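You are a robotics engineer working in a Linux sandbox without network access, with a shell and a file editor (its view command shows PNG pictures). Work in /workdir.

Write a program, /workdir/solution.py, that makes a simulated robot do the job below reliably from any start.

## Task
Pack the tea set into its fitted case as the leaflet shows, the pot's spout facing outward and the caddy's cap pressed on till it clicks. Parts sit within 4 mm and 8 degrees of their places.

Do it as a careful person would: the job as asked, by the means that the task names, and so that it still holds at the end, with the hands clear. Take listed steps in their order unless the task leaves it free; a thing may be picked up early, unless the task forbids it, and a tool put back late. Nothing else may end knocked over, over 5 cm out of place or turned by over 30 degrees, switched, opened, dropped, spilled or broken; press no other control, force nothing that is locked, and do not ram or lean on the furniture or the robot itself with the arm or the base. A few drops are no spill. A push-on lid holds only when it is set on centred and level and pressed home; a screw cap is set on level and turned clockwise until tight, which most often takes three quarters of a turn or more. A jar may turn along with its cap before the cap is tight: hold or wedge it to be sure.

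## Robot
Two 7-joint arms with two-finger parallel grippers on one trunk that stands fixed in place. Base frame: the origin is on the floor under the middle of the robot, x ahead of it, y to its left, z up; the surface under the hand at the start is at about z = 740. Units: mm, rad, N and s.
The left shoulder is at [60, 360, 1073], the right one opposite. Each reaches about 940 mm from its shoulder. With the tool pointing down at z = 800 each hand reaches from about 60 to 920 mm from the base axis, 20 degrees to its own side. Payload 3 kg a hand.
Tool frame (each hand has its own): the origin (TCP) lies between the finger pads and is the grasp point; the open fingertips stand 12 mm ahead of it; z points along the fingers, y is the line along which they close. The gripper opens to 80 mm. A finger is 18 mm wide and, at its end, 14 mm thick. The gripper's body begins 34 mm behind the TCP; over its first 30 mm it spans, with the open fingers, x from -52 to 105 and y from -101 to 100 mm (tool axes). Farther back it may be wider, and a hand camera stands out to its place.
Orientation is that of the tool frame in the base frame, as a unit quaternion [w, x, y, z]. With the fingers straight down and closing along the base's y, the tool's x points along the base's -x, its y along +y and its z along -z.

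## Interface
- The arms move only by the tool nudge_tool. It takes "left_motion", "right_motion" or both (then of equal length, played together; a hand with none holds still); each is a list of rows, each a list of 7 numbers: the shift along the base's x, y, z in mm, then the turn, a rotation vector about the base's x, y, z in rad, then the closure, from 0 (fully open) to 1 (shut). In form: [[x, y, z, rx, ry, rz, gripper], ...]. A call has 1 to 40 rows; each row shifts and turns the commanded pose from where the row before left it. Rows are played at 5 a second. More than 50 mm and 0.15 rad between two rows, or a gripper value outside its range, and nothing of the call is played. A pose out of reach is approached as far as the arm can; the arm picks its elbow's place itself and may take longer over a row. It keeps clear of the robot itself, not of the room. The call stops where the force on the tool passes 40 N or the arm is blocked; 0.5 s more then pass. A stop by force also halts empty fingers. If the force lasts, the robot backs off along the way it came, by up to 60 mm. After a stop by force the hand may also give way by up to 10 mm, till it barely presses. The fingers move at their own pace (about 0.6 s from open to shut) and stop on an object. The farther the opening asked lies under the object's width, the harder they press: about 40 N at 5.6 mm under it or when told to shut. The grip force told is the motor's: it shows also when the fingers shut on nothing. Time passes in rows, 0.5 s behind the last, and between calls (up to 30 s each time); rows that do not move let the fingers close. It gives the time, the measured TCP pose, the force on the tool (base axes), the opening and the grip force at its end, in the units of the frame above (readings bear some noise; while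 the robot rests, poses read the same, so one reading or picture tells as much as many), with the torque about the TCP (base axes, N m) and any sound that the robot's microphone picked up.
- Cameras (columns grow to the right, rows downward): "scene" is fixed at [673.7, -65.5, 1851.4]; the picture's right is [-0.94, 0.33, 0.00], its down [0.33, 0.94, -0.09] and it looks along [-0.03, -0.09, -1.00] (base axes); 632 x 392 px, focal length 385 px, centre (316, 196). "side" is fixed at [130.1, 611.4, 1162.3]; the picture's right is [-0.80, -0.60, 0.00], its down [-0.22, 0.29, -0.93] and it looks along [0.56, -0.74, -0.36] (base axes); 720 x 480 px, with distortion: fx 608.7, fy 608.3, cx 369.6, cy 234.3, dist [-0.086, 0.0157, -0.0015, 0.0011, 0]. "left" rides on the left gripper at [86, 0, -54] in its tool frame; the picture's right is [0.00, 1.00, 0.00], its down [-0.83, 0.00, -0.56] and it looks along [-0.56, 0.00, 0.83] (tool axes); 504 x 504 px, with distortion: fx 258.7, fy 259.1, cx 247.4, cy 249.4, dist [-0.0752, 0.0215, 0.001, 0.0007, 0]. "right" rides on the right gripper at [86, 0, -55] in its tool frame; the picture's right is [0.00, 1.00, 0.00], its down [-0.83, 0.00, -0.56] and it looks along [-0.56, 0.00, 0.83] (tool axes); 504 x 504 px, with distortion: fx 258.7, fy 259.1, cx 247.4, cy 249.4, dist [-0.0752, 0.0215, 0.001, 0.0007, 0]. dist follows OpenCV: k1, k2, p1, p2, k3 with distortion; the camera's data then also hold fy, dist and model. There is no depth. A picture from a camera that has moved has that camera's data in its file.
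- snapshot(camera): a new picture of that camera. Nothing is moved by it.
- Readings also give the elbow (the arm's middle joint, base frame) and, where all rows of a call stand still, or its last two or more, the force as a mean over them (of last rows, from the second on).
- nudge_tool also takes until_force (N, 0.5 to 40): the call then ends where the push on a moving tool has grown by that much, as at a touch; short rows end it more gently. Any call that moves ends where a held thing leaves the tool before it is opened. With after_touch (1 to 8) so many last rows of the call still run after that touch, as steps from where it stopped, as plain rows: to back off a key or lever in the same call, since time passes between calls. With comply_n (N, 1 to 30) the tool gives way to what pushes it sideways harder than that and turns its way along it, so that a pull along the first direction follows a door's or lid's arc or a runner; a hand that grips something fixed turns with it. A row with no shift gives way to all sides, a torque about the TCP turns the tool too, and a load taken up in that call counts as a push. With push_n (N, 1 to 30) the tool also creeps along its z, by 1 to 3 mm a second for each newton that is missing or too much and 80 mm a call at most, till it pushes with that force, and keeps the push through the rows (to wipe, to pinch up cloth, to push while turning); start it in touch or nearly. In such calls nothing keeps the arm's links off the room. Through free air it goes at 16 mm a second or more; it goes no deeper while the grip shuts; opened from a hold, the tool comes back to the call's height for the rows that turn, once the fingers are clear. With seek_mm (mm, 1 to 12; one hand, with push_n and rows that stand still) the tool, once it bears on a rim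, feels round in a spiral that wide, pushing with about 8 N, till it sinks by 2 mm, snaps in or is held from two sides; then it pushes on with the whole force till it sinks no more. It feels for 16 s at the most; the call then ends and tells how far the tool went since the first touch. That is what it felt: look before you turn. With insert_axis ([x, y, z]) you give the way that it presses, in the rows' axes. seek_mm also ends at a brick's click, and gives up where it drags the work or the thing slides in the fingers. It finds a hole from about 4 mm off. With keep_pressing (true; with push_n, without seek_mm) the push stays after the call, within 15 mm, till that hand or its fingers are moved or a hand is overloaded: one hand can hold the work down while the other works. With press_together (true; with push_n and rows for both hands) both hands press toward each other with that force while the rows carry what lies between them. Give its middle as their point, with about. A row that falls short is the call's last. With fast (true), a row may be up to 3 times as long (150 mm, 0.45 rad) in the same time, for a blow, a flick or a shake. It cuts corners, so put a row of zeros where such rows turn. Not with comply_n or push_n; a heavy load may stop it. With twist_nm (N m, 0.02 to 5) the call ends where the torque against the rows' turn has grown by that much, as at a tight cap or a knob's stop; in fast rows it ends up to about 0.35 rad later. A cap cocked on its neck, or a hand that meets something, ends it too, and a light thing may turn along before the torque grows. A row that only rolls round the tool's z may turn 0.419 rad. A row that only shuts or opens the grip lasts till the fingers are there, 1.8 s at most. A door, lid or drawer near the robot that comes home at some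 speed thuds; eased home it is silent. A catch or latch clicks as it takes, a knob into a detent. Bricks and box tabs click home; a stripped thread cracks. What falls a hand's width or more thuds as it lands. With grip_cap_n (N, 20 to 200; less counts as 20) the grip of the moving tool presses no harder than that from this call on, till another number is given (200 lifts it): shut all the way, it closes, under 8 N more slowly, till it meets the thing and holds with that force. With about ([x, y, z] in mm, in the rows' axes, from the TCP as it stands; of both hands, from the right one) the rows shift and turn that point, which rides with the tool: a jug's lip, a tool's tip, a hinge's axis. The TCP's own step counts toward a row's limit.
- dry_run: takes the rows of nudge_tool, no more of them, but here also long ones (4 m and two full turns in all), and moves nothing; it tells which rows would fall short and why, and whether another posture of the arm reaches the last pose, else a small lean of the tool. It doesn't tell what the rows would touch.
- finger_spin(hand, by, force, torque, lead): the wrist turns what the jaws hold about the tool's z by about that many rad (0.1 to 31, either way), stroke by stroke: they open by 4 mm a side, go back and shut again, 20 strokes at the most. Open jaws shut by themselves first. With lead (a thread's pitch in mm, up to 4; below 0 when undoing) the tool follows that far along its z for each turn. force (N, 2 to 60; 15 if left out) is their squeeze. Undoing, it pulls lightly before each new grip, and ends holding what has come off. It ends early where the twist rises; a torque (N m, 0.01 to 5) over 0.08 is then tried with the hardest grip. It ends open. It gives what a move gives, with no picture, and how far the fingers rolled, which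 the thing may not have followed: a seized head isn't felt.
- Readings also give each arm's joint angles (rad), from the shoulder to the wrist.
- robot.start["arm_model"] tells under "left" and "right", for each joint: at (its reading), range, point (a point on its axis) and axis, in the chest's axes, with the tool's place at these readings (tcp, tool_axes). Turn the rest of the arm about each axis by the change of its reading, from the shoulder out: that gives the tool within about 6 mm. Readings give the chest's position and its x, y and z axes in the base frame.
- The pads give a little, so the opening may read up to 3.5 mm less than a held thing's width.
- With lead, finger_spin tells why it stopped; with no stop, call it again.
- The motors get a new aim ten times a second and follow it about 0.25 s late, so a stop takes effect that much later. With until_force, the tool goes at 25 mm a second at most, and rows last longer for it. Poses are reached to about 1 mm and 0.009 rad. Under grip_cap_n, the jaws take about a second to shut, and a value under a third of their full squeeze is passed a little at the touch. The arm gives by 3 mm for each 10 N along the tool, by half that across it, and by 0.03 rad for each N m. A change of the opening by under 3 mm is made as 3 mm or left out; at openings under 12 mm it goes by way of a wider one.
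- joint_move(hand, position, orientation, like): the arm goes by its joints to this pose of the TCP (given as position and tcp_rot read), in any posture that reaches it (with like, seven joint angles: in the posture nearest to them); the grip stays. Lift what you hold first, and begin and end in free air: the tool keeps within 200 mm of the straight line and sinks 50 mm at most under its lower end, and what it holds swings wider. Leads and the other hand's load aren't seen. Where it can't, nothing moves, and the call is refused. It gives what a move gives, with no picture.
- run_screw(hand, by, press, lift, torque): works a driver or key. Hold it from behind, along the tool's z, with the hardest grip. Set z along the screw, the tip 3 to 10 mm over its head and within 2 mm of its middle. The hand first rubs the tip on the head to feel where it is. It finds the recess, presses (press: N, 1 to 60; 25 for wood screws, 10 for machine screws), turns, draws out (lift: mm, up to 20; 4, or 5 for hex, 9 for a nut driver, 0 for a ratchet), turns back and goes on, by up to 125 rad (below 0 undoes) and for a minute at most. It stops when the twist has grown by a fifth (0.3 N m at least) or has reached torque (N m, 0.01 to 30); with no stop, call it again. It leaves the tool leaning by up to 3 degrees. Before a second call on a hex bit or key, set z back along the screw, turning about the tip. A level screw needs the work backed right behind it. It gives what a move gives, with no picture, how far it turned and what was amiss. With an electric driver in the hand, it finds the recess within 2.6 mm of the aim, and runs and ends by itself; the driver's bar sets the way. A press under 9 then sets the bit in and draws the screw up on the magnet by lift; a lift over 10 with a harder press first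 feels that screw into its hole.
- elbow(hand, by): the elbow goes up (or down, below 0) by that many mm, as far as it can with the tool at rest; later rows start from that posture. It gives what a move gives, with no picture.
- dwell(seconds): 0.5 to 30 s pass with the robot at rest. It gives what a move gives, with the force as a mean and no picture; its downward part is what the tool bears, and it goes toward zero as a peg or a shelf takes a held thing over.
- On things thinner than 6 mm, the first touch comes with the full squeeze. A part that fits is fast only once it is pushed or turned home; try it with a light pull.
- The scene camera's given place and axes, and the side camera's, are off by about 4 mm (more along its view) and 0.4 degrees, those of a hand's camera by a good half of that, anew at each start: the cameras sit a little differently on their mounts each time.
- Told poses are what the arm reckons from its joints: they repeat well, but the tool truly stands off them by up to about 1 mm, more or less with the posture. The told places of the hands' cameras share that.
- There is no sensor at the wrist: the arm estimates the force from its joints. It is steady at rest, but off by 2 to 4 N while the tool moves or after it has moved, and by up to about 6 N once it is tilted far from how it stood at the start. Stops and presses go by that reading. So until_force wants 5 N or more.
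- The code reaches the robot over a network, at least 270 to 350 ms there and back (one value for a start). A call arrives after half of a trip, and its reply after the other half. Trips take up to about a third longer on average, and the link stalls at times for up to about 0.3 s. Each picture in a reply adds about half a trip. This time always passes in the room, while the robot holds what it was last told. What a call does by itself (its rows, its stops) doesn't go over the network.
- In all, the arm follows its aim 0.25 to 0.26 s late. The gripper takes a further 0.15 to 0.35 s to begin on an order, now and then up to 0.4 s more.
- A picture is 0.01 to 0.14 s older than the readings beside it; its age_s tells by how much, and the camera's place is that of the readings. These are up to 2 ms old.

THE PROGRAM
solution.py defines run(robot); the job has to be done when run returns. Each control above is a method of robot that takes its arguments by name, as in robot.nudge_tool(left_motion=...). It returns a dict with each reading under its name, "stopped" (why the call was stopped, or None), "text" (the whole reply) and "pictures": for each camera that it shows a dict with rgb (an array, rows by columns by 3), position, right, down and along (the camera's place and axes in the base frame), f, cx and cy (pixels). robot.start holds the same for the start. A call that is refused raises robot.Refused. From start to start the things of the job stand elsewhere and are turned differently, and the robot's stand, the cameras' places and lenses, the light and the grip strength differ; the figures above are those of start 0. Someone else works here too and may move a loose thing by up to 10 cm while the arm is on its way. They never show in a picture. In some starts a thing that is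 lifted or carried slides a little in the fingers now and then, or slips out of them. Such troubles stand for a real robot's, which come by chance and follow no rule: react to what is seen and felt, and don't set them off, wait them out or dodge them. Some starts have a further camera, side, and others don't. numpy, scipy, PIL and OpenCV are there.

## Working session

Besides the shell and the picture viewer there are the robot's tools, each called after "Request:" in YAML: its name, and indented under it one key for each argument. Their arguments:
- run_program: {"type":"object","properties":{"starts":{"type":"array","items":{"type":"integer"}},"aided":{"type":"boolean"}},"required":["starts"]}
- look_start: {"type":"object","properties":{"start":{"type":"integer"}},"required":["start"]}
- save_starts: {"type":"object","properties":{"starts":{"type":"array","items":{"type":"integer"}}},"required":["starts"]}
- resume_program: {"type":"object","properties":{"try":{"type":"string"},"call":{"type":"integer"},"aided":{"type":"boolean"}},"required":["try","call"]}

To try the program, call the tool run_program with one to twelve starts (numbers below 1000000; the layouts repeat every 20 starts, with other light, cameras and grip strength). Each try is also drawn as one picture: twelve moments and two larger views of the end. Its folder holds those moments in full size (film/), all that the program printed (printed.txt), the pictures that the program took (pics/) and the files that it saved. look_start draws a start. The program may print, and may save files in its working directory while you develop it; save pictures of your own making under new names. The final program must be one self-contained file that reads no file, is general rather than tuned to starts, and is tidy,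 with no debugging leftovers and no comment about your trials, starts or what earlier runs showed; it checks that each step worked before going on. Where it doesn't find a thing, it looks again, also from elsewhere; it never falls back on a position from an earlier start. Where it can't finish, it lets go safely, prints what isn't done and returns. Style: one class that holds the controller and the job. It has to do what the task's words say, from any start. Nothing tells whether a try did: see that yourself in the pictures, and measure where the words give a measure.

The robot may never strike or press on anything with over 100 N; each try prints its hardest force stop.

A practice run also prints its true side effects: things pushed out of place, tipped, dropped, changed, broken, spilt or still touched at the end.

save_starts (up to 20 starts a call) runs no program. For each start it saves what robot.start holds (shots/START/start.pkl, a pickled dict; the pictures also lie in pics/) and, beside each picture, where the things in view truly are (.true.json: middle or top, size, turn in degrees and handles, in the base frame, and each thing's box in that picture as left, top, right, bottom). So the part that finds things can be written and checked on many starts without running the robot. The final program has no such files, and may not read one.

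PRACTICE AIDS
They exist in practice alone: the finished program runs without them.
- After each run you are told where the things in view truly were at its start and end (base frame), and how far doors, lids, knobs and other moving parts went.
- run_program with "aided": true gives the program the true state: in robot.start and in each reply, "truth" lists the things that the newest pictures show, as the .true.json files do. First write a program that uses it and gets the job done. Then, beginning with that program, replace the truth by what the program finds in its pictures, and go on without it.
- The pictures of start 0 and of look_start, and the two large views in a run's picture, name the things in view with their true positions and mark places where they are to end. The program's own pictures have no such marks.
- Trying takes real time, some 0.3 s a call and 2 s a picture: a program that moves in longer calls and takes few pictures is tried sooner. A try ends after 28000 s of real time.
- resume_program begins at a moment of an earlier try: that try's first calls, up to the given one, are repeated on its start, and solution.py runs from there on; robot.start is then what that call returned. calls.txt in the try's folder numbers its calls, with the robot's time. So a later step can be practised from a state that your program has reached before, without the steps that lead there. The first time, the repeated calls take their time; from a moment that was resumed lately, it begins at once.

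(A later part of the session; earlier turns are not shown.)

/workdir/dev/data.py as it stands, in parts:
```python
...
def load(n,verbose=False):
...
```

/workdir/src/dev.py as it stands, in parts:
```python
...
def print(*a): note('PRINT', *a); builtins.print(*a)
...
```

```bash
cd /workdir && grep -v "study\|  case\|  load" runs/008_start3/log.txt | cut -c1-330 | tail -90
```

```text
 395.1 PACKED 5 infuser [52.  75.3 -4.9] t0.2 y-45 | truth d[-0.2  1.   1.1] t0 y-134.0 cpu 43
 395.1 plan 5 lid left direct c1.7 pitch 0 deep 0 open 29 head -73 -75 call 198
 401.4 plan 5 lid left direct c1.7 pitch 0 deep 0 open 29 head -73 -75 call 202
 430.7    stop 219 left stopped in row 8 (left hand): the force on the tool changed by as much as was asked; the commanded pose now lies on the row's line, as far along as the tool got [626.0, 22.3, 840.1] [0.2, 0.8, 0.5] gap 11.6 []
 433.2   release [ 0.9 -1.4 -0.1  0.1  0.   0. ] [0.2, 0.8, 0.5] call 219
 440.4 PACKED 6 lid [52.2 73.9 26.2] t0.4 y0 | truth d[0.2 0.8 1.3] t0 y-92.0 cpu 46
 447.3 plan 6 cap right direct c4.6 pitch 0 deep 0 open 61 head 44 45 call 226
 461.6 plan 6 cap right direct c4.5 pitch 0 deep 0 open 61 head 40 45 call 231
 491.2    stop 248 right stopped in row 10 (right hand): the force on the tool changed by as much as was asked; the commanded pose now lies on the row's line, as far along as the tool got [626.8, -149.9, 822.3] [-2.2, 1.0, 1.1] gap 44.5 []
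 494.1    stop 249 right None [627.8, -149.6, 819.5] [-7.6, -1.9, 22.2] gap 44.5 ['heard: snap']
 498.4   release [ 1.3  0.8 -1.3 -0.  -0.2 -0.2] [-7.6, -1.9, 22.2] call 249
 506.4 PACKED 7 cap [  52.4 -101.1   20.8] t2.9 y-0  cpu 47
 520.4 plan 7 cup left direct c2.7 pitch 0 deep 0 open 66 head -58 -60 call 256
 525.6 plan 7 cup left direct c2.7 pitch 0 deep 0 open 66 head -57 -60 call 259
 558.5    stop 277 left stopped in row 18 (left hand): the force on the tool changed by as much as was asked; the commanded pose now lies on the row's line, as far along as the tool got [554.4, 52.3, 799.7] [-0.5, 1.0, 0.6] gap 47.9 []
 562.9   release [ 1.1 -0.1 -0.8 -0.   0.   0. ] [-0.5, 1.0, 0.6] call 277
 570.0 PACKED 8 cup [-19.2 102.2 -27.2] t1.0 y-15 | truth d[-0.1  1.3  0.5] t0 y87.0 cpu 58
 582.4 plan 8 cup right direct c2.7 pitch 0 deep 0 open 66 head 72 75 call 284
 588.0 plan 8 cup right direct c2.7 pitch 0 deep 0 open 66 head 71 75 call 287
 628.7    stop 310 right stopped in row 18 (right hand): the force on the tool changed by as much as was asked; the commanded pose now lies on the row's line, as far along as the tool got [553.2, -15.7, 799.4] [-1.1, -0.6, 1.8] gap 48.6 []
 633.1   release [-0.9  0.3 -1.5 -0.  -0.1  0.4] [-1.1, -0.6, 1.8] call 310
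 640.4 PACKED 9 cup [-20.3  35.9 -26.6] t0.6 y-5 | truth d[-0.6 -0.5  0.4] t0 y-88.0 cpu 67
 650.3 plan 9 cup left direct c3.3 pitch 0 deep 0 open 66 head -65 -60 call 317
 655.7 plan 9 cup left direct c3.3 pitch 0 deep 0 open 66 head -65 -60 call 320
 684.8    stop 335 left stopped in row 17 (left hand): the force on the tool changed by as much as was asked; the commanded pose now lies on the row's line, as far along as the tool got [554.8, 52.2, 810.9] [0.2, 0.1, -0.6] gap 47.9 []
 689.1   release [ 1.1 -0.6  1.3 -0.2 -0.1  0.1] [0.2, 0.1, -0.6] call 335
 696.3 PACKED 10 cup [-20.1 101.3 -18.1] t1.3 y-0 | truth d[-0.7  0.5 -0.3] t0 y-93.0 cpu 73
 704.0 plan 10 cup right direct c3.4 pitch 0 deep 0 open 66 head 45 45 call 342
 708.8 plan 10 cup right direct c3.4 pitch 0 deep 0 open 66 head 46 45 call 345
 749.0    stop 368 right stopped in row 17 (right hand): the force on the tool changed by as much as was asked; the commanded pose now lies on the row's line, as far along as the tool got [552.1, -15.3, 810.1] [-1.5, 0.0, 0.6] gap 48.6 []
 753.3   release [ 0.4  1.1  0.4 -0.3  0.3  0.7] [-1.5, 0.0, 0.6] call 368
 760.3 PACKED 11 cup [-20.6  36.4 -17.2] t0.2 y-4 | truth d[-0.  -0.8 -0.3] t0 y-97.0 cpu 77
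 760.3 plan 11 saucer right direct c6.9 pitch 0 deep 0 open 66 head 96 0 call 374
 767.2 plan 11 saucer right direct c6.9 pitch 0 deep 0 open 66 head 96 0 call 378
 799.1   release [-0.2  0.1  4.3 -0.2  0.1  0. ] [-1.4, -0.1, 0.3] call 393
 806.1 PACKED 12 saucer [-20.  -67.5 -27.7] t0.6 y-90 | truth d[-0.1 -0.8 -1. ] t0 y180.0 cpu 78
 812.2 plan 12 saucer left direct c4.0 pitch 0 deep 0 open 66 head -12 -0 call 400
 826.0    dry left hand would fall short: row 2, 3 (row 2: the arm would meet the robot's body; short by 77.0 mm and 0.0 rad; another posture of the arm reaches the
 826.0    dry left hand would fall short: row 3, 4 (row 3: the arm would meet the robot's body; short by 67.0 mm and 0.0 rad; another posture of the arm reaches the
 826.0    dry left hand would fall short: row 2, 3, 6, 7 (row 2: the arm would meet the robot's body; short by 77.0 mm and 0.0 rad; another posture of the arm reach
 826.0 PRINT Trying again: no way was found to move the saucer.
 826.0    dry left hand would fall short: row 2, 3 (row 2: the arm would meet the robot's body; short by 77.0 mm and 0.0 rad; another posture of the arm reaches the
 826.0    dry left hand would fall short: row 6, 7 (row 6: joint 1 at its end (1 is at the shoulder); short by 39.0 mm and 0.175 rad; another posture of the arm rea
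 826.0    dry left hand would fall short: row 6, 7 (row 6: joint 1 at its end (1 is at the shoulder); short by 40.0 mm and 0.227 rad; another posture of the arm rea
 833.2 plan 12 saucer right direct c4.7 pitch 0 deep 0 open 66 head 88 -0 call 412
 849.2 plan 12 saucer right direct c4.7 pitch 0 deep 0 open 66 head 88 -0 call 417
 883.5   release [ 0.2 -0.  -1.4  0.1 -0.2  0.2] [-4.1, 0.0, 4.4] call 433
 890.9 PACKED 13 saucer [-19.9 -68.2 -19.4] t0.6 y-90 | truth d[ 0.1 -0.7 -0.8] t0 y-180.0 cpu 79
 896.9 plan 13 saucer left direct c3.8 pitch 0 deep 0 open 66 head -12 -0 call 440
 910.6    dry left hand would fall short: row 1, 2, 3 (row 1: the arm would meet the robot's body; short by 10.0 mm and 0.0 rad; another posture of the arm reaches 
 910.6    dry left hand would fall short: row 3, 4 (row 3: the arm would meet the robot's body; short by 66.0 mm and 0.0 rad; another posture of the arm reaches the
 910.6    dry left hand would fall short: row 3, 4 (row 3: the arm would meet the robot's body; short by 76.0 mm and 0.0 rad; another posture of the arm reaches the
 910.6 PRINT Trying again: no way was found to move the saucer.
 916.9 plan 13 saucer right direct c3.8 pitch 0 deep 0 open 66 head 84 -0 call 449
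 932.6 plan 13 saucer right direct c3.8 pitch 0 deep 0 open 66 head 84 -0 call 454
 951.0    stop 464 right stopped in row 19 (right hand): the held thing left the tool; the commanded pose is now the measured one [551.0, -118.1, 839.9] [-1.3, -1.0, -1.0] gap 31.3 []
 955.7 PRINT Trying again: the right hand was held up on its way.
 957.8 PRINT Trying again: the saucer slipped out of the fingers.
 968.1 refound [('saucer', '[652.6 -55.  786.1] t0.0 y8', 0.48, '| truth d[97.6 63.  11.1] t0 y-180.0')] []
 974.4 plan 13 saucer left direct c3.9 pitch 0 deep 0 open 66 head -12 -0 call 476
 988.1    dry left hand would fall short: row 2, 3 (row 2: the arm would meet the robot's body; short by 67.0 mm and 0.0 rad; another posture of the arm reaches the
 988.1    dry left hand would fall short: row 3, 4 (row 3: the arm would meet the robot's body; short by 67.0 mm and 0.0 rad; another posture of the arm reaches the
 988.1    dry left hand would fall short: row 3, 4 (row 3: the arm would meet the robot's body; short by 65.0 mm and 0.0 rad; another posture of the arm reaches the
 988.1 PRINT Trying again: no way was found to move the saucer.
 988.1    dry left hand would fall short: row 2, 3 (row 2: the arm would meet the robot's body; short by 67.0 mm and 0.0 rad; another posture of the arm reaches the
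 988.1    dry left hand would fall short: row 3, 4 (row 3: the arm would meet the robot's body; short by 67.0 mm and 0.0 rad; another posture of the arm reaches the
 995.3 plan 13 saucer right direct c4.9 pitch 0 deep 0 open 66 head 78 -0 call 487
 995.3    stop 488 right None [343.0, 306.7, 1079.9] [-4.3, 0.0, -1.6] gap 79.9 ['right hand out of reach, approached as far as the arm can: row 20 (row 20: the arm would meet the other arm; short by 40.0 mm and 0.07 rad)']
1001.5 PRINT Trying again: the right hand was held up on its way.
1007.2 plan 13 saucer left direct c3.9 pitch 0 deep 0 open 66 head -12 -0 call 490
1021.0    dry left hand would fall short: row 2, 3 (row 2: the arm would meet the robot's body; short by 67.0 mm and 0.0 rad; another posture of the arm reaches the
1021.0    dry left hand would fall short: row 3, 4 (row 3: the arm would meet the robot's body; short by 68.0 mm and 0.0 rad; another posture of the arm reaches the
1021.0    dry left hand would fall short: row 3, 4 (row 3: the arm would meet the robot's body; short by 65.0 mm and 0.0 rad; another posture of the arm reaches the
1021.0 PRINT Trying again: no way was found to move the saucer.
1021.0    dry left hand would fall short: row 2, 3 (row 2: the arm would meet the robot's body; short by 67.0 mm and 0.0 rad; another posture of the arm reaches the
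1021.0    dry left hand would fall short: row 3, 4 (row 3: the arm would meet the robot's body; short by 68.0 mm and 0.0 rad; another posture of the arm reaches the
1028.2 plan 13 saucer right direct c4.9 pitch 0 deep 0 open 66 head 78 -0 call 501
1028.2    stop 502 right None [344.7, 307.5, 1079.8] [-2.7, -0.7, -1.7] gap 79.9 ['right hand out of reach, approached as far as the arm can: row 20 (row 20: the arm would meet the other arm; short by 40.0 mm and 0.07 rad)']
1033.6 PRINT Trying again: the right hand was held up on its way.
1039.3 plan 13 saucer left direct c3.9 pitch 0 deep 0 open 66 head -12 -0 call 504
1053.0    dry left hand would fall short: row 2, 3 (row 2: the arm would meet the robot's body; short by 66.0 mm and 0.0 rad; another posture of the arm reaches the
1053.0    dry left hand would fall short: row 3, 4 (row 3: the arm would meet the robot's body; short by 66.0 mm and 0.0 rad; another posture of the arm reaches the
1053.0    dry left hand would fall short: row 3, 4 (row 3: the arm would meet the robot's body; short by 63.0 mm and 0.0 rad; another posture of the arm reaches the
1053.0 PRINT Trying again: no way was found to move the saucer.
1053.0    dry left hand would fall short: row 2, 3 (row 2: the arm would meet the robot's body; short by 66.0 mm and 0.0 rad; another posture of the arm reaches the
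1053.0    dry left hand would fall short: row 3, 4 (row 3: the arm would meet the robot's body; short by 66.0 mm and 0.0 rad; another posture of the arm reaches the
1060.2 plan 13 saucer right direct c4.9 pitch 0 deep 0 open 66 head 78 -0 call 515
1060.2    stop 516 right None [343.6, 309.0, 1080.1] [-2.0, -0.8, 0.7] gap 79.9 ['right hand out of reach, approached as far as the arm can: row 20 (row 20: the arm would meet the other arm; short by 37.0 mm and 0.07 rad)']
1065.6 PRINT Trying again: the right hand was held up on its way.
1071.0 PRINT Not packed: saucer, saucer, tongs, brush.
```

```bash
cd /workdir && cat src/p3.py src/p4.py
```

```text
# ---------------------------------------------------------------- the hand

FINGERTIP = 12.0
FULL_GAP = 80.0


def hand_boxes(narrow, wide):
    """Boxes (low and high corner, tool frame) round the hand with its fingers anywhere between two gaps."""
    boxes = [[(-21, -103, -70), (21, 103, -34)], [(-24, -105, -112), (24, 105, -70)],
             [(-53, -15, -84), (-21, 15, -43)], [(70, -15, -84), (108, 15, -45)], [(21, -7, -100), (70, 7, -66)],
             [(-50, -100, -155), (70, 100, -112)], [(-55, -55, -270), (55, 55, -155)]]
    for half, inner, outer, back, front in [(9, 0, 14, -3, FINGERTIP), (9.5, 0, 18, -9, -3),
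                                            (10.5, 8, 22, -15, -9), (10.5, 10, 26, -34, -15)]:
        boxes += [[(-half, narrow / 2 + inner, back), (half, wide / 2 + outer, front)],
                  [(-half, -wide / 2 - outer, back), (half, -narrow / 2 - inner, front)]]
    return np.array(boxes, float)


def box_corners(boxes):
    return np.asarray(boxes)[..., list(product((0, 1), repeat=3)), range(3)].reshape(-1, 3)


# ---------------------------------------------------------------- pictures

def make_view(picture, tool, camera, gap, foam):
    """A hand camera's picture with its edge strengths and the pixels that the hand leaves free."""
    rgb = picture['rgb'].astype(np.float32)
    smooth = cv2.GaussianBlur(rgb, (0, 0), 0.7)
    light = cv2.GaussianBlur(rgb.mean(2), (0, 0), 4) + 25
    channels = smooth @ np.array([[0.33, 0.9, 0.4], [0.33, -0.9, 0.4], [0.33, 0, -0.8]], np.float32)
    gx, gy = (cv2.Scharr(channels, -1, *order) / (32 * light[..., None]) for order in ((1, 0), (0, 1)))
    view = Record(rgb=smooth, tensor=np.dstack([(gx * gx).sum(2), (gx * gy).sum(2), (gy * gy).sum(2)]),
                  tool=tool, camera=camera, foam=np.float32(foam),
                  focal=np.array([picture['f'], picture.get('fy', picture['f'])]),
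                  centre=np.array([picture['cx'], picture['cy']]), dist=np.array(picture.get('dist', np.zeros(5))))
    view.free = np.zeros(rgb.shape[:2], np.uint8)
    view.free[4:-4, 4:-4] = 1
    boxes = hand_boxes(gap, gap)
    for box in [boxes[0], *boxes[7:]]:
        corners = box_corners(box)
        points = np.vstack([corners, subdivide(corners[[0, 1, 4, 5]], corners[[2, 3, 6, 7]], 20.0)[0]])
        cv2.fillConvexPoly(view.free, cv2.convexHull(project(view, carry(tool, points)).astype(np.int32)), 0)
    view.free = cv2.erode(view.free, np.ones((7, 7), np.uint8))
    return view


def camera_pose(picture):
    axes = np.array([picture[key] for key in ('right', 'down', 'along')], float).T
    return pose(picture['position'], Rotation.from_matrix(axes).as_matrix())


def project(view, points):
    local = (points - view.camera[:3, 3]) @ view.camera[:3, :3]
    depth = np.maximum(local[..., 2], 1e-3)
    x, y = np.clip(local[..., 0] / depth, -3, 3), np.clip(local[..., 1] / depth, -3, 3)
    k1, k2, p1, p2, _ = view.dist
    r2 = x * x + y * y
    scale = 1 + r2 * (k1 + k2 * r2)
    return np.stack([x * scale + 2 * p1 * x * y + p2 * (r2 + 2 * x * x),
                     y * scale + p1 * (r2 + 2 * y * y) + 2 * p2 * x * y], -1) * view.focal + view.centre


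def sample(image, pixels):
    pixels = pixels.astype(np.float32)
    return cv2.remap(image, pixels[..., 0], pixels[..., 1], cv2.INTER_LINEAR)


def contrast(tensor, normals):
    """Strength of the picture's edges across the given normals, less that along them."""
    nx, ny = normals[..., 0], normals[..., 1]
    across = tensor[..., 0] * nx * nx + 2 * tensor[..., 1] * nx * ny + tensor[..., 2] * ny * ny
    return np.sqrt(np.maximum(across - 3 * (tensor[..., 0] + tensor[..., 2] - across), 0))


def sureness(strengths):
    return strengths ** 2 / (strengths ** 2 + 0.018 ** 2)


def match_edges(view, points, tangents, reach):
    """For model edge points: the offset of the picture's edge (px), its strength and px per mm."""
    pixels = project(view, points)
    along = unit(project(view, points + 0.5 * tangents) - pixels)
    normals = along[:, ::-1] * [-1, 1]
    steps = np.arange(-np.ceil(2 * reach) - 1, np.ceil(2 * reach) + 1.1, 1.0)
    lines = pixels[:, None] + steps[:, None] * normals[:, None]
    tensor = sum(sample(view.tensor, lines + side * along[:, None]) for side in (-1.2, 0, 1.2)) / 3
    profile = contrast(tensor, normals[:, None])
    before, middle, after = profile[:, :-2], profile[:, 1:-1], profile[:, 2:]
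    peak = (middle > before) & (middle >= after)
    offsets = steps[1:-1] + np.where(peak, 0.5 * (after - before) / np.maximum(2 * middle - before - after, 1e-9), 0)
    best = np.argmax(peak * np.sqrt(middle) * np.exp(-0.5 * (offsets / reach) ** 2), 1)
    rows = np.arange(len(points))
    slopes = np.stack([np.sum((project(view, points + 0.1 * axis) - pixels) * normals, 1) * 10 for axis in (X, Y, Z)], 1)
    return offsets[rows, best], (peak * middle)[rows, best], slopes


def look_up(image, pixels):
    pixels = np.rint(pixels).astype(int)
    return image[np.clip(pixels[..., 1], 0, image.shape[0] - 1), np.clip(pixels[..., 0], 0, image.shape[1] - 1)]


def in_sight(view, points, blockers):
    """Which points show in the view past the hand and the blockers, a list of (shape, frame)."""
    eye = view.camera[:3, 3]
    shown = look_up(view.free, project(view, points)) > 0
    rays = unit(points - eye)
    for shape, frame in blockers:
        local_eye, local = carry(inverse(frame), eye), carry(inverse(frame), points)
        if shape is CASE:
            below = np.flatnonzero(shown & (local[:, 2] < -0.5))
            crossing = local_eye + (local[below] - local_eye) * (local_eye[2] / (local_eye[2] - local[below, 2:]))
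            inside = depth_in(CASE_OUTLINE, local[below]) > 0
            shown[below] = np.where(inside, depth_in_pockets(crossing) > 1, depth_in(CASE_OUTLINE, crossing) < -1)
        else:
            near = np.linalg.norm(np.cross(carry(frame, shape.middle) - eye, rays), axis=1) < shape.radius
            near = np.flatnonzero(shown & near)
            if len(near):
                shown[near] = ~hidden(shape, local_eye, local[near])
    return shown


def edges_in_sight(view, shape, frame, blockers):
    """Numbers and weights of the shape's edge samples that show in the view."""
    if np.linalg.norm(project(view, carry(frame, shape.middle)) - view.centre) > 330 + 2 * shape.radius:
        return np.zeros(0, int), np.zeros(0)
    numbers, weights = outline(shape, carry(inverse(frame), view.camera[:3, 3]))
    shown = in_sight(view, carry(frame, shape.points[numbers]), blockers)
    return numbers[shown], weights[shown]


def edge_equations(view, shape, frame, numbers, weights, reach):
    """Rows (px per twist of the frame), offsets (px) and weights of the edge samples' matches."""
    points = carry(frame, shape.points[numbers])
    offsets, strengths, slopes = match_edges(view, points, shape.tangents[numbers] @ frame[:3, :3].T, reach)
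    trust = sureness(strengths) / (1 + (2 * offsets / max(reach, 1.5)) ** 2)
    return np.c_[slopes, np.cross(points - frame[:3, 3], slopes)], offsets, weights * trust / 4


def fit(shape, frame, views, spread, reaches, blockers=(), expected=None, axes=np.eye(3)):
    """The shape's pose that matches the views' edges.

    spread is how far (mm, degrees) it may lie from the expected pose along and about the given axes.
    """
    expected = frame if expected is None else expected
    scaled = np.kron(np.eye(2), axes.T) / np.r_[spread[:3], np.radians(spread[3:])][:, None]
    prior = scaled.T @ scaled
    for step, reach in enumerate(reaches):
        if step % 2 == 0:
            sights = [(view, *edges_in_sight(view, shape, frame, blockers)) for view in views]
        matrix, vector = prior.copy(), prior @ twist_between(frame, expected)
        for view, numbers, weights in sights:
            if len(numbers):
                rows, offsets, trust = edge_equations(view, shape, frame, numbers, weights, reach)
                matrix += rows.T @ (rows * trust[:, None])
                vector += rows.T @ (offsets * trust)
        frame = twisted(frame, np.linalg.solve(matrix, vector))
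    return frame


def calibrate(views, case):
    """The case's pose and the twist of the camera on its mount (camera axes) that make the views agree."""
    told = [view.camera for view in views]
    prior = 1 / np.r_[100, 100, 1, 1e-4, 1e-4, 1, [3] * 3, [0.005] * 3, ([0.4] * 3 + [0.0007] * 3) * len(views)] ** 2
    first, state = case, np.zeros(len(prior))
    for reach in (8, 8, 6, 4, 3, 2, 2, 1.5, 1, 1, 1):
        matrix, vector = np.diag(prior), -prior * state
        for k, view in enumerate(views):
            own = slice(12 + 6 * k, 18 + 6 * k)
            view.camera = told[k] @ twisted(pose(), state[6:12] + state[own])
            numbers, weights = edges_in_sight(view, CASE, case, ())
            if len(numbers):
                moves, offsets, trust = edge_equations(view, CASE, case, numbers, weights, reach)
                turns = moves[:, 3:] + np.cross(case[:3, 3] - view.camera[:3, 3], moves[:, :3])
                rows = np.zeros((len(moves), len(prior)))
                rows[:, :6] = moves
                rows[:, 6:12] = rows[:, own] = -np.c_[moves[:, :3] @ told[k][:3, :3], turns @ told[k][:3, :3]]
                matrix += rows.T @ (rows * trust[:, None])
                vector += rows.T @ (offsets * trust)
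        state += np.linalg.solve(matrix, vector)
        case = twisted(first, state[:6])
    return case, twisted(pose(), state[6:12])


# ---------------------------------------------------------------- finding things

# Tints, less the foam's tint in the same camera: mean and spread.
PAINTS = {'foam': [(0, 0, 0), (0.14, 0.14, 0.6)], 'paper': [(-0.82, 0.02, 1.2), (0.1, 0.12, 0.4)],
          'clay': [(-0.4, -0.12, 0.1), (0.07, 0.08, 0.55)], 'green': [(-1.02, -0.05, 0.3), (0.09, 0.1, 0.8)],
          'glaze': [(-0.84, 0.01, 0.7), (0.08, 0.08, 0.6)], 'blue': [(-1.2, 0.65, -0.3), (0.3, 0.25, 0.7)],
          'brass': [(-0.55, -0.65, 0.2), (0.12, 0.3, 0.8)], 'steel': [(-0.74, 0, 0.3), (0.1, 0.16, 0.7)],
          'bamboo': [(-0.59, -0.38, 0.65), (0.08, 0.11, 0.45)], 'cane': [(-0.52, -0.42, 0.7), (0.08, 0.12, 0.4)],
          'cleft': [(-0.33, -0.9, -0.3), (0.17, 0.25, 0.7)],
          'bristle': [(-0.66, -0.07, 0), (0.09, 0.12, 0.5)], 'shade': [(-0.7, -0.1, -0.3), (0.5, 0.5, 1.0)]}
USUAL_FOAM = np.array([0.9, -0.2, 3.85])
EDGE_DIRECTIONS = 8
TILE = 36.0
LEAN = 20
LEAST_SUPPORT, GOOD_SUPPORT = 0.4, 0.62


def tint(rgb):
    """log(red / green), log(blue / green) and log(brightness)."""
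    return np.log(rgb + 4) @ np.array([[1, 0, 1 / 3], [-1, -1, 1 / 3], [0, 1, 1 / 3]], np.float32)


def likeness(tints, paint):
    mean, spread = np.array(PAINTS[paint], np.float32)
    return 1 / (1 + (np.sum(((tints - mean) / spread) ** 2, -1) / 4) ** 2)


def facing_skin(shape, eye, count):
    """Numbers of up to count surface samples that face the eye (in the shape's frame)."""
    numbers = np.flatnonzero(np.sum(unit(eye - shape.skin) * shape.normals, 1) > 0.35)
    numbers = numbers[np.linspace(0, len(numbers) - 1, min(count, len(numbers))).astype(int)]
    return numbers[~hidden(shape, eye, shape.skin[numbers])]


def tints_of(view, shape, frame, blockers, count):
    """The tints that the view shows at surface samples of the shape, and the paints of these."""
    numbers = facing_skin(shape, carry(inverse(frame), view.camera[:3, 3]), count)
    numbers = numbers[in_sight(view, carry(frame, shape.skin[numbers]), blockers)]
    return tint(look_up(view.rgb, project(view, carry(frame, shape.skin[numbers])))) - view.foam, shape.paints[numbers]


def support(shape, frame, views, blockers=(), odds=1.0):
    """How well the views bear out a shape at a pose: shares of matching edges and colour, mm of edge seen."""
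    seen, matched, colours = 1e-6, 0.0, []
    for view in views:
        numbers, weights = edges_in_sight(view, shape, frame, blockers)
        if len(numbers):
            offsets, strengths, slopes = match_edges(view, carry(frame, shape.points[numbers]),
                                                     shape.tangents[numbers] @ frame[:3, :3].T, 1.5)
            slack = 0.6 + 0.4 * np.linalg.norm(slopes, axis=1)
            matched += weights @ (sureness(strengths) * np.exp(-0.5 * (offsets / slack) ** 2))
            seen += weights.sum()
            tints, paints = tints_of(view, shape, frame, blockers, 60)
            colours += [likeness(tints[paints == paint], paint) for paint in set(paints)]
    colour = np.concatenate(colours).mean() if colours else 0.0
    return Record(edges=matched / seen, colour=colour, seen=seen,
                  score=odds * matched / (seen + 15) * min(1, 0.15 + 1.15 * colour))


def best_plate(shape, paint, frames, views):
    """The frame at which the plate covers its paint in the views and has none of it round its border."""
    border = subdivide(shape.corners, np.roll(shape.corners, -1, 0), 20.0)[0]
    inside = shape.skin[np.random.default_rng(0).choice(len(shape.skin), 150)]
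    points = np.vstack([border * 0.95, inside, border * 1.1])
    signs = np.r_[np.ones(len(border) + len(inside)), -np.ones(len(border)) * 2]
    frames = np.array(frames)
    world = points @ frames[:, :3, :3].transpose(0, 2, 1) + frames[:, None, :3, 3]
    scores = sum(look_up((likeness(tint(view.rgb) - view.foam, paint) - 0.3) * view.free, project(view, world)) @ signs
                 for view in views)
    return frames[np.argmax(scores)]


def spot_case(view):
    """The case's rough pose, or None where the view shows too little foam."""
    height = TABLE_HEIGHT + TRAY_THICKNESS + CASE_HEIGHT
    points = np.array(list(product(np.arange(250, 1000, 5), np.arange(-600, 600, 5), [height])))
    foam = look_up(likeness(tint(view.rgb) - view.foam, 'foam') * view.free, project(view, points)) > 0.5
    if foam.sum() < 500:
        return None
    case = pose(np.median(points[foam], 0))
    for shift, yaw in ((12, 8), (3, 2)):
        steps = np.arange(-4, 5)
        case = best_plate(CASE, 'foam', [case @ pose((x, y, 0), turn(Z, a))
                                         for x, y, a in product(shift * steps, shift * steps, yaw * steps)], [view])
    return fit(CASE, case, [view], (20, 20, 3, 0.3, 0.3, 5), (6, 6, 4, 3, 2, 2))


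def find_bench(case, views):
    """The case with the tray under it and the leaflet behind it."""
    tray = fit(TRAY, case @ pose((6.5, 0, -CASE_HEIGHT)), views, (20, 20, 0.001, 1e-4, 1e-4, 3), (10, 8, 6, 4, 2, 2),
               [(CASE, case)])
    slope = pose(rotation=turn(Y, -LEAFLET_SLOPE)) @ pose(LEAFLET_OUTLINE[0, 0] * X)
    feet = [case @ pose((x, y, -CASE_HEIGHT - TRAY_THICKNESS), turn(Z, yaw))
            for x, y, yaw in product(range(130, 260, 10), range(-180, 181, 15), range(-12, 13, 4))]
    leaflet = best_plate(LEAFLET, 'paper', [foot @ slope for foot in feet], views)
    return Record(case=case, tray=tray, leaflet=fit(LEAFLET, leaflet, views, (10, 10, 3, 1, 1, 4), (10, 8, 6, 4, 2, 2)))


@cache
def resting_poses(kind):
    """Tilts and poses in which the part can lie with its middle over the origin of a level surface."""
    shape, symmetry, tilts, poses = SHAPES[kind], KINDS[kind].symmetry, [], []
    for tilt in KINDS[kind].rests + ((LEAN,) if symmetry == ROUND else ()):
        alike = symmetry if tilt % 180 == 0 else 1
        for yaw in np.arange(0, 360 / alike, 600 / shape.radius):
            rotation = turn(Z, yaw) @ turn(X, tilt)
            poses.append(pose([*-(rotation @ shape.middle)[:2], -(shape.corners @ rotation[2]).min()], rotation))
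            tilts.append(tilt)
    return np.array(tilts), np.array(poses)


@cache
def template(kind, direction):
    """Edge samples, their tangents, surface samples and their paints' numbers as seen from a direction."""
    shape = SHAPES[kind]
    eye = shape.middle + 270 * unit(np.array(direction, float))
    numbers, weights = outline(shape, eye)
    numbers = numbers[np.searchsorted(np.cumsum(weights), (np.arange(40) + 0.5) / 40 * weights.sum())]
    skin = facing_skin(shape, eye, 60)
    skin = skin[np.linspace(0, len(skin) - 1, 16).astype(int)]
    return (np.vstack([shape.points[numbers], shape.skin[skin]]), shape.tangents[numbers],
            [list(PAINTS).index(paint) for paint in shape.paints[skin]])


def evidence(view, plain):
    """Maps (0 to 255) of how well each pixel bears out an edge of each direction, and then each paint."""
    normals = ring(1, 2 * EDGE_DIRECTIONS)[:EDGE_DIRECTIONS].astype(np.float32)
    ceiling = np.where(cv2.erode(plain, np.ones((3, 3))), 1, 0.3).astype(np.float32)
    edges = [cv2.dilate(sureness(contrast(view.tensor, normal) / 1.5), np.ones((3, 3))) for normal in normals]
    edges = [np.minimum(cv2.GaussianBlur(edge, (0, 0), 1.2), ceiling) for edge in edges]
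    tints = tint(cv2.blur(view.rgb, (3, 3))) - view.foam
    return (255 * np.where(view.free, edges + [likeness(tints, paint) for paint in PAINTS], 0.3)).astype(np.uint8)


def match_templates(view, maps, kind, frames, steps):
    """Scores of a kind of part in one view, for each of the frames shifted by each of the steps."""
    eyes = np.einsum('ni,nij->nj', view.camera[:3, 3] - frames[:, :3, 3], frames[:, :3, :3]) - SHAPES[kind].middle
    points, tangents, paints = map(np.array, zip(*[template(kind, tuple(direction))
                                                   for direction in np.rint(5 * unit(eyes)).astype(int).tolist()]))
    points, tangents = (vectors @ frames[:, :3, :3].transpose(0, 2, 1) for vectors in (points, tangents))
    points += frames[:, None, :3, 3]
    pixels = project(view, points)
    along = project(view, points[:, :40] + tangents) - pixels[:, :40]
    directions = np.rint(np.arctan2(along[..., 0], -along[..., 1]) / np.pi * EDGE_DIRECTIONS).astype(int)
    layers = np.hstack([directions % EDGE_DIRECTIONS, EDGE_DIRECTIONS + paints])
    middle = points.mean((0, 1))
    shifts = np.rint(project(view, middle + steps) - project(view, middle)).astype(int) @ [1, maps.shape[2]]
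    pixels = np.rint(pixels).astype(int)
    places = np.ravel_multi_index((layers, pixels[..., 1], pixels[..., 0]), maps.shape, mode='clip')
    values = maps.take(places[..., None] + shifts, mode='clip')
    return values[:, :40].mean(1) / 255 * (0.2 + 0.8 * values[:, 40:].mean(1) / 255)


def proposals(views, plain, kinds, spots, bench):
    """Roughly placed parts that rest near the spots; edges count where the views in plain are free."""
    maps = [evidence(view, other.free) for view, other in zip(views, plain)]
    pixels = [project(view, spots + 15 * Z) for view in views]
    chosen = [best_views(views, spot + 15 * Z, 3) for spot in spots]
    grid = np.array(list(product(*[np.arange(1.5 - TILE / 2, TILE / 2, 3)] * 2, [0])))

    def peaks(layers, blur, window):
        """For each view, the strongest patch of the layers near each spot."""
        return np.array([look_up(cv2.dilate(cv2.blur(each[layers].max(0), (blur, blur)), np.ones((window, window))), at)
                         for each, at in zip(maps, pixels)]) / 255

    busy = peaks(slice(EDGE_DIRECTIONS), 31, 31)
    for kind in kinds:
        paints = set(SHAPES[kind].paints) - {'shade'}
        coloured = peaks([EDGE_DIRECTIONS + list(PAINTS).index(paint) for paint in paints], 9, 55)
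        tilts, rests = resting_poses(kind)
        for number, (spot, seeing) in enumerate(zip(spots, chosen)):
            if seeing and busy[seeing, number].mean() > 0.3 and coloured[seeing, number].mean() > 0.45:
                steps = grid + (ground(bench, spot + grid) - spot[2])[:, None] * Z
                frames = pose(spot) @ rests
                scores = np.mean([match_templates(views[k], maps[k], kind, frames, steps) for k in seeing], 0)
                for tilt in set(tilts):
                    rest, step = np.unravel_index(np.argmax(scores * (tilts == tilt)[:, None]), scores.shape)
                    yield Record(kind=kind, frame=pose(steps[step]) @ frames[rest], score=scores[rest, step])


def middle_of(part):
    return carry(part.frame, SHAPES[part.kind].middle)


def tilt_of(frame):
    return angle_between(frame[:3, 2], Z)


def best_views(views, point, count):
    """Numbers of the views that show the point best."""
    offsets = [np.linalg.norm(project(view, point) - view.centre) for view in views]
    costs = [np.linalg.norm(view.camera[:3, 3] - point) * (1 + (off / 300) ** 2) for view, off in zip(views, offsets)]
    return [k for k in np.argsort(costs) if look_up(views[k].free, project(views[k], point))][:count]


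def floor(bench, points):
    """Height of the table or the tray under the points."""
    return bench.tray[2, 3] - TRAY_THICKNESS * (depth_in(TRAY_OUTLINE, carry(inverse(bench.tray), points)) < 0)


def depth_in_case(bench, points):
    return depth_in(CASE_OUTLINE, carry(inverse(bench.case), points))


def ground(bench, points):
    """Height of the table, the tray or the case under the points."""
    return np.where(depth_in_case(bench, points) > 0, bench.case[2, 3], floor(bench, points))


def spots_round(bench, centre, reach):
    """Points on the bench, a tile apart, within a reach (along x and y) of a centre and clear of the leaflet."""
    spots = np.array(list(product(*[middle + np.arange(-half, half + 1, TILE) for middle, half in zip(centre, reach)], [0])))
    spots[:, 2] = ground(bench, spots)
    on_leaflet = carry(inverse(bench.leaflet), spots)
    return spots[(on_leaflet[:, 2] > 10) | (np.abs(on_leaflet[:, 1]) > LEAFLET_OUTLINE[0, 1] + 20)]


def tipped_to(frame, tilt, centre):
    """The frame turned the shortest way about its point centre till its z stands at the tilt."""
    rotation = turn(unit(np.cross(frame[:3, 2], Z)), tilt_of(frame) - tilt) @ frame[:3, :3]
    return pose(carry(frame, centre) - rotation @ centre, rotation)


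def rested(kind, frame, bench):
    """The nearest pose in which the part lies still on a level surface."""
    shape = SHAPES[kind]
    frame = tipped_to(frame, min(np.abs(KINDS[kind].rests), key=lambda tilt: abs(tilt - tilt_of(frame))), shape.middle)
    corners = carry(frame, shape.corners)
    return pose(Z * (ground(bench, carry(frame, [shape.middle]))[0] - corners[:, 2].min())) @ frame


def refine(kind, frame, views, blockers, bench, reaches=(5, 4, 3, 2, 1.5, 1.5)):
    """A part fitted to the views from a rough pose: lying still, unless it clearly leans on something."""
    shape = SHAPES[kind]
    still = fit(shape, rested(kind, frame, bench), views, (10, 10, 0.6, 0.1, 0.1, 15), reaches, blockers)
    leaning = fit(shape, frame, views, (10, 10, 5, 10, 10, 15), reaches, blockers)
    corners = carry(leaning, shape.corners)
    afloat = abs(np.min(corners[:, 2] - ground(bench, corners))) > 4
    fits = [Record(kind=kind, frame=each, still=each is still, support=support(shape, each, views, blockers, odds))
            for each, odds in ((still, 1.0), (leaning, 0.7 if afloat else 0.9))]
    return max(fits, key=lambda part: part.support.score)


def polish(part, views, blockers, bench):
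    """The best fit near a part's pose, also among the turned or upended poses that look much the same."""
    def best(frames):
        fits = [refine(part.kind, frame, views, blockers, bench, (4, 3, 2, 1.5)) for frame in frames]
        return max(fits + [part], key=lambda each: each.support.score * (1 + 0.06 * each.frame[2, 2]))

    centre = pose(SHAPES[part.kind].middle * Z)
    spread = np.r_[4, 4, 2, np.full(3, 4 / SHAPES[part.kind].radius)]
    jolts = np.random.default_rng(0).normal(0, spread, (3, 5, 6))
    for stage in range(4):
        if stage % 3 == 0:
            part = best([part.frame @ centre @ pose(rotation=turn(Z, yaw) @ turn(X, roll)) @ inverse(centre)
                         for yaw, roll in [(0, 0), *KINDS[part.kind].lookalikes]])
        if part.support.score > GOOD_SUPPORT or stage == 3:
            return part
        part = best([twisted(part.frame, jolt) for jolt in jolts[stage]])


def overlaps(part, others):
    """Whether much of the part's surface touches or enters one of the others."""
    shape = SHAPES[part.kind]
    points = carry(part.frame, shape.skin[::len(shape.skin) // 60])
    for other in others:
        if np.linalg.norm(middle_of(other) - middle_of(part)) < shape.radius + SHAPES[other.kind].radius:
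            gaps = SHAPES[other.kind].tree.query(carry(inverse(other.frame), points), distance_upper_bound=6)[0]
            if np.mean(gaps < 6) > 0.25:
                return True
    return False


def without_bench(view, bench):
    """The view less the long edges of the tray, the case and the leaflet, which could pass for a part's."""
    free = view.free.copy()
    for frame, border, z in [(bench.tray, TRAY_OUTLINE, 0), (bench.tray, TRAY_OUTLINE, -TRAY_THICKNESS),
                             (bench.case, CASE_OUTLINE, 0), (bench.case, CASE_OUTLINE, -CASE_HEIGHT),
                             (bench.case, FOAM_OUTLINE, 0), (bench.leaflet, LEAFLET_OUTLINE, 0)]:
        corners = carry(frame, np.c_[border, np.full(len(border), z)])
        points = subdivide(corners, np.roll(corners, -1, 0), 10.0)[0]
        cv2.polylines(free, [np.rint(project(view, points)).astype(np.int32)], True, 0, 3)
    return Record(**{**vars(view), 'free': free})


def search(wanted, views, spots, known, bench):
    """Parts of the wanted kinds (a list with one entry for each part) that lie near the spots."""
    masked = [without_bench(view, bench) for view in views]
    rough = list(proposals(views, masked, set(wanted), spots, bench))
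    blockers = [(CASE, bench.case)] + [(SHAPES[part.kind], part.frame) for part in known]
    found, doubtful = [], []

    def looks_at(part):
        return [masked[k] for k in best_views(views, middle_of(part), 4)]

    def room_for(part):
        return (wanted.count(part.kind) > sum(other.kind == part.kind for other in found)
                and abs(depth_in_case(bench, [middle_of(part)])[0]) > 8 and not overlaps(part, known + found))

    def consider(part):
        part = polish(part, looks_at(part), blockers, bench)
        if part.support.score > LEAST_SUPPORT and room_for(part):
            found.append(part)
            blockers.append((SHAPES[part.kind], part.frame))

    for kind in KINDS:
        tried = []
        for part in sorted((each for each in rough if each.kind == kind), key=lambda each: -each.score)[:300]:
            repeats = sum(np.linalg.norm(place - middle_of(part)) < 25 for place in tried)
            if part.score > 0.25 and len(tried) < 10 + 4 * wanted.count(kind) and repeats < 4 and room_for(part):
                tried.append(middle_of(part))
                part = refine(kind, part.frame, looks_at(part), blockers, bench)
                if part.support.score > GOOD_SUPPORT:
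                    consider(part)
                else:
                    doubtful.append(part)
    for part in sorted(doubtful, key=lambda each: -each.support.score):
        if part.support.score > 0.25 and room_for(part):
            consider(part)
    return found
```

View /workdir/runs/008_start11/film.png

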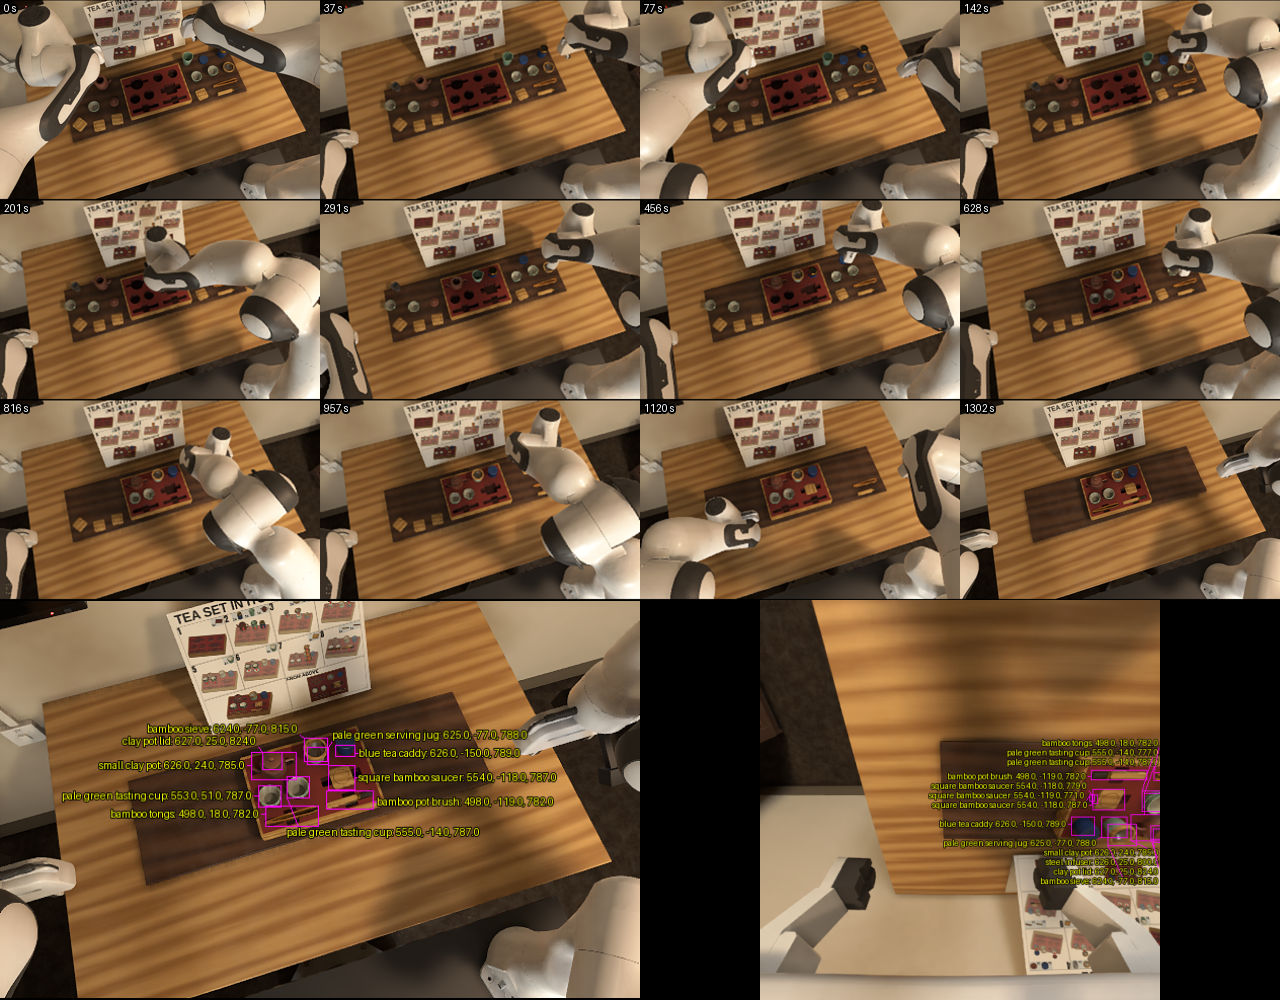

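```bash
cd /workdir && sed -n '396,412p' runs/008_start3/calls.txt | cut -c1-400; ls runs/008_start3/film runs/008_start3/pics | head -30; python3 -c "
import pickle
s=pickle.load(open('shots/3/start.pkl','rb'))
import pprint
pprint.pprint(s['arm_model'],width=200)
print(s['text'])
"
```

```text
396 804.3 s nudge_tool
397 806.1 s nudge_tool
398 806.5 s snapshot
399 812.2 s nudge_tool
400 812.6 s dry_run
401 814.6 s nudge_tool
402 823.7 s nudge_tool
403 826.0 s nudge_tool
404 826.3 s snapshot
405 827.0 s dry_run
406 827.4 s dry_run
407 827.7 s dry_run
408 828.2 s dry_run
409 828.6 s dry_run
410 828.9 s dry_run
411 833.2 s nudge_tool
412 833.6 s dry_run
runs/008_start3/film:
00_0s.png
01_42s.png
02_71s.png
03_139s.png
04_191s.png
05_245s.png
06_349s.png
07_433s.png
08_616s.png
09_847s.png
10_945s.png
11_1071s.png

runs/008_start3/pics:
000_left.json
000_left.png
000_right.json
000_right.png
000_scene.json
000_scene.png
000_side.json
000_side.png
005_right.json
005_right.png
008_right.json
008_right.png
012_right.json
012_right.png
015_right.json
{'left': {'at': [0.11764, 0.14312, 0.08884, 1.89578, -0.01518, 1.10375, 0.21206],
          'axis': [[0.0, 0.0, -1.0], [0.1174, 0.9931, 0.0], [-0.1416, 0.0167, -0.9898], [0.2042, 0.9789, -0.0127], [-0.8727, 0.1879, 0.4507], [0.2109, 0.9775, 0.0009], [0.0002, -0.0009, 1.0]],
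          'point': [[60.0, 360.0, 0.0], [60.0, 360.0, 0.0], [104.8, 354.7, 312.8], [184.7, 337.9, 301.0], [556.4, 259.1, 201.6], [556.4, 259.1, 201.6], [642.4, 240.6, 94.6]],
          'range': [[-2.86234, 2.86234], [-1.72788, 1.72788], [-2.86234, 2.86234], [0.10472, 3.03687], [-2.86234, 2.86234], [-0.57596, 3.12414], [-3.64774, 2.07694]],
          'slides': [False, False, False, False, False, False, False],
          'tcp': [642.3, 240.7, -5.4],
          'tool_axes': [[-1.0, 0.0004, 0.0002], [0.0004, 1.0, 0.0009], [-0.0002, 0.0009, -1.0]]},
 'right': {'at': [0.08884, 0.06737, 0.02042, 2.05966, -0.0014, 1.01404, 0.111],
           'axis': [[0.0, 0.0, 1.0], [-0.0887, 0.9961, 0.0], [0.067, 0.006, 0.9977], [-0.109, 0.994, 0.0014], [0.8442, 0.0933, -0.5279], [-0.1097, 0.994, 0.0002], [0.0006, 0.0003, -1.0]],
           'point': [[60.0, -360.0, 0.0], [60.0, -360.0, 0.0], [81.2, -358.1, 315.3], [163.0, -349.1, 309.7], [530.5, -308.7, 177.1], [530.5, -308.7, 177.1], [618.0, -299.0, 70.1]],
           'range': [[-2.86234, 2.86234], [-1.72788, 1.72788], [-2.86234, 2.86234], [0.10472, 3.03687], [-2.86234, 2.86234], [-0.57596, 3.12414], [-3.64774, 2.07694]],
           'slides': [False, False, False, False, False, False, False],
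           'tcp': [618.1, -299.0, -29.9],
           'tool_axes': [[-1.0, 0.001, -0.0006], [0.001, 1.0, 0.0003], [0.0006, 0.0003, -1.0]]}}
time_s: 0.0
left_position: [642.3, 240.8, 1067.6]
left_tcp_rot: [0.0, 0.0, 1.0, 0.001]
left_wrist_force: [0.0, 0.0, 0.0]
left_torque: [0.0, 0.0, 0.0]
left_finger_gap: 79.9
left_gripper_force: 0.0
left_joint angles: [0.117, 0.143, 0.089, 1.895, -0.016, 1.103, 0.211]
left_elbow: [185.0, 337.9, 1374.1]
right_position: [617.9, -299.1, 1043.2]
right_tcp_rot: [0.0, 0.001, 1.0, 0.0]
right_wrist_force: [0.0, 0.0, 0.0]
right_torque: [0.0, 0.0, 0.0]
right_finger_gap: 79.9
right_gripper_force: 0.0
right_joint angles: [0.089, 0.068, 0.021, 2.059, -0.002, 1.014, 0.112]
right_elbow: [163.0, -349.0, 1383.1]
chest position: [0.0, 0.0, 1073.0]
chest axes: [[1.0, 0.0, 0.0], [0.0, 1.0, 0.0], [0.0, 0.0, 1.0]]
```

View /workdir/runs/008_start3/film.png

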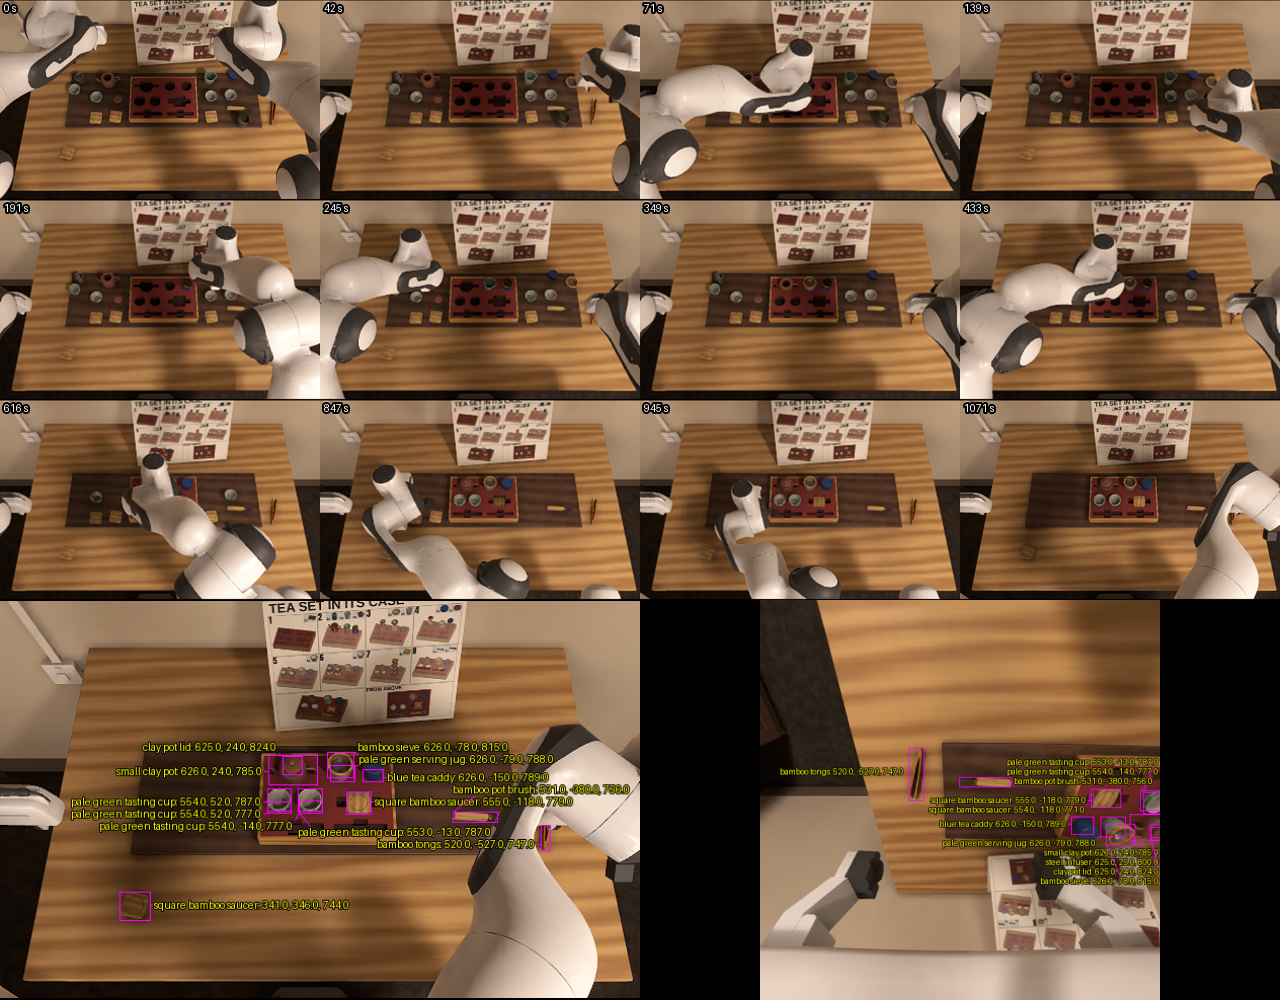

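```bash
cd /workdir && ls shots/3 shots/3/pics; python3 - <<'E'
import json,glob,numpy as np
for s in range(20):
    T={}
    for f in glob.glob(f'shots/{s}/**/*.true.json',recursive=True):
        d=json.load(open(f))
        d=d if isinstance(d,list) else d.get('things',d)
        for t in d: T[(t['name'],tuple(t['centre']))]=t
    out=[]
    for (n,c),t in T.items():
        r=min(np.hypot(c[0]-60,c[1]-360),np.hypot(c[0]-60,c[1]+360))
        if r<400 or abs(c[1])>480 or r>700: out.append('%s(%d,%d) r%d'%(n.split()[-1],c[0],c[1],r))
    print(s,len(T),' '.join(out))
E
```

```text
shots/3:
pics
start.pkl

shots/3/pics:
000_left.json
000_left.png
000_left.true.json
000_right.json
000_right.png
000_right.true.json
000_scene.json
000_scene.png
000_scene.true.json
000_side.json
000_side.png
000_side.true.json
0 16 pot(778,90) r767 infuser(762,208) r718 jug(765,-355) r705 sieve(685,-525) r646 caddy(770,-558) r737 tongs(615,-481) r568
1 16 tongs(367,-333) r308
2 16 saucer(378,400) r320 tongs(371,-355) r311
3 16 saucer(341,346) r281 tongs(520,-527) r489
4 16 caddy(716,-538) r679 saucer(349,259) r306 tongs(595,-602) r587
5 16 saucer(336,380) r276
6 16 sieve(606,-509) r565 caddy(682,-510) r639 saucer(334,291) r282
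7 16 
8 16 
9 16 pot(769,127) r746 infuser(805,219) r758 jug(765,-355) r705 sieve(706,-529) r667 caddy(790,-587) r764 tongs(490,-560) r474
10 16 saucer(428,434) r375
11 16 
12 16 pot(728,126) r707 sieve(660,-501) r616 tongs(401,-482) r362
13 16 sieve(600,-495) r556 caddy(709,-483) r660 tongs(370,-471) r329
14 16 sieve(592,-511) r553 saucer(347,266) r302
15 16 pot(760,195) r719 jug(765,-255) r712 caddy(779,-460) r725
16 16 
17 16 saucer(426,391) r367
18 16 pot(764,259) r711 infuser(762,405) r703 jug(765,-255) r712 caddy(782,-395) r722 saucer(429,338) r369
19 16 sieve(749,-486) r700 brush(606,-531) r572
```

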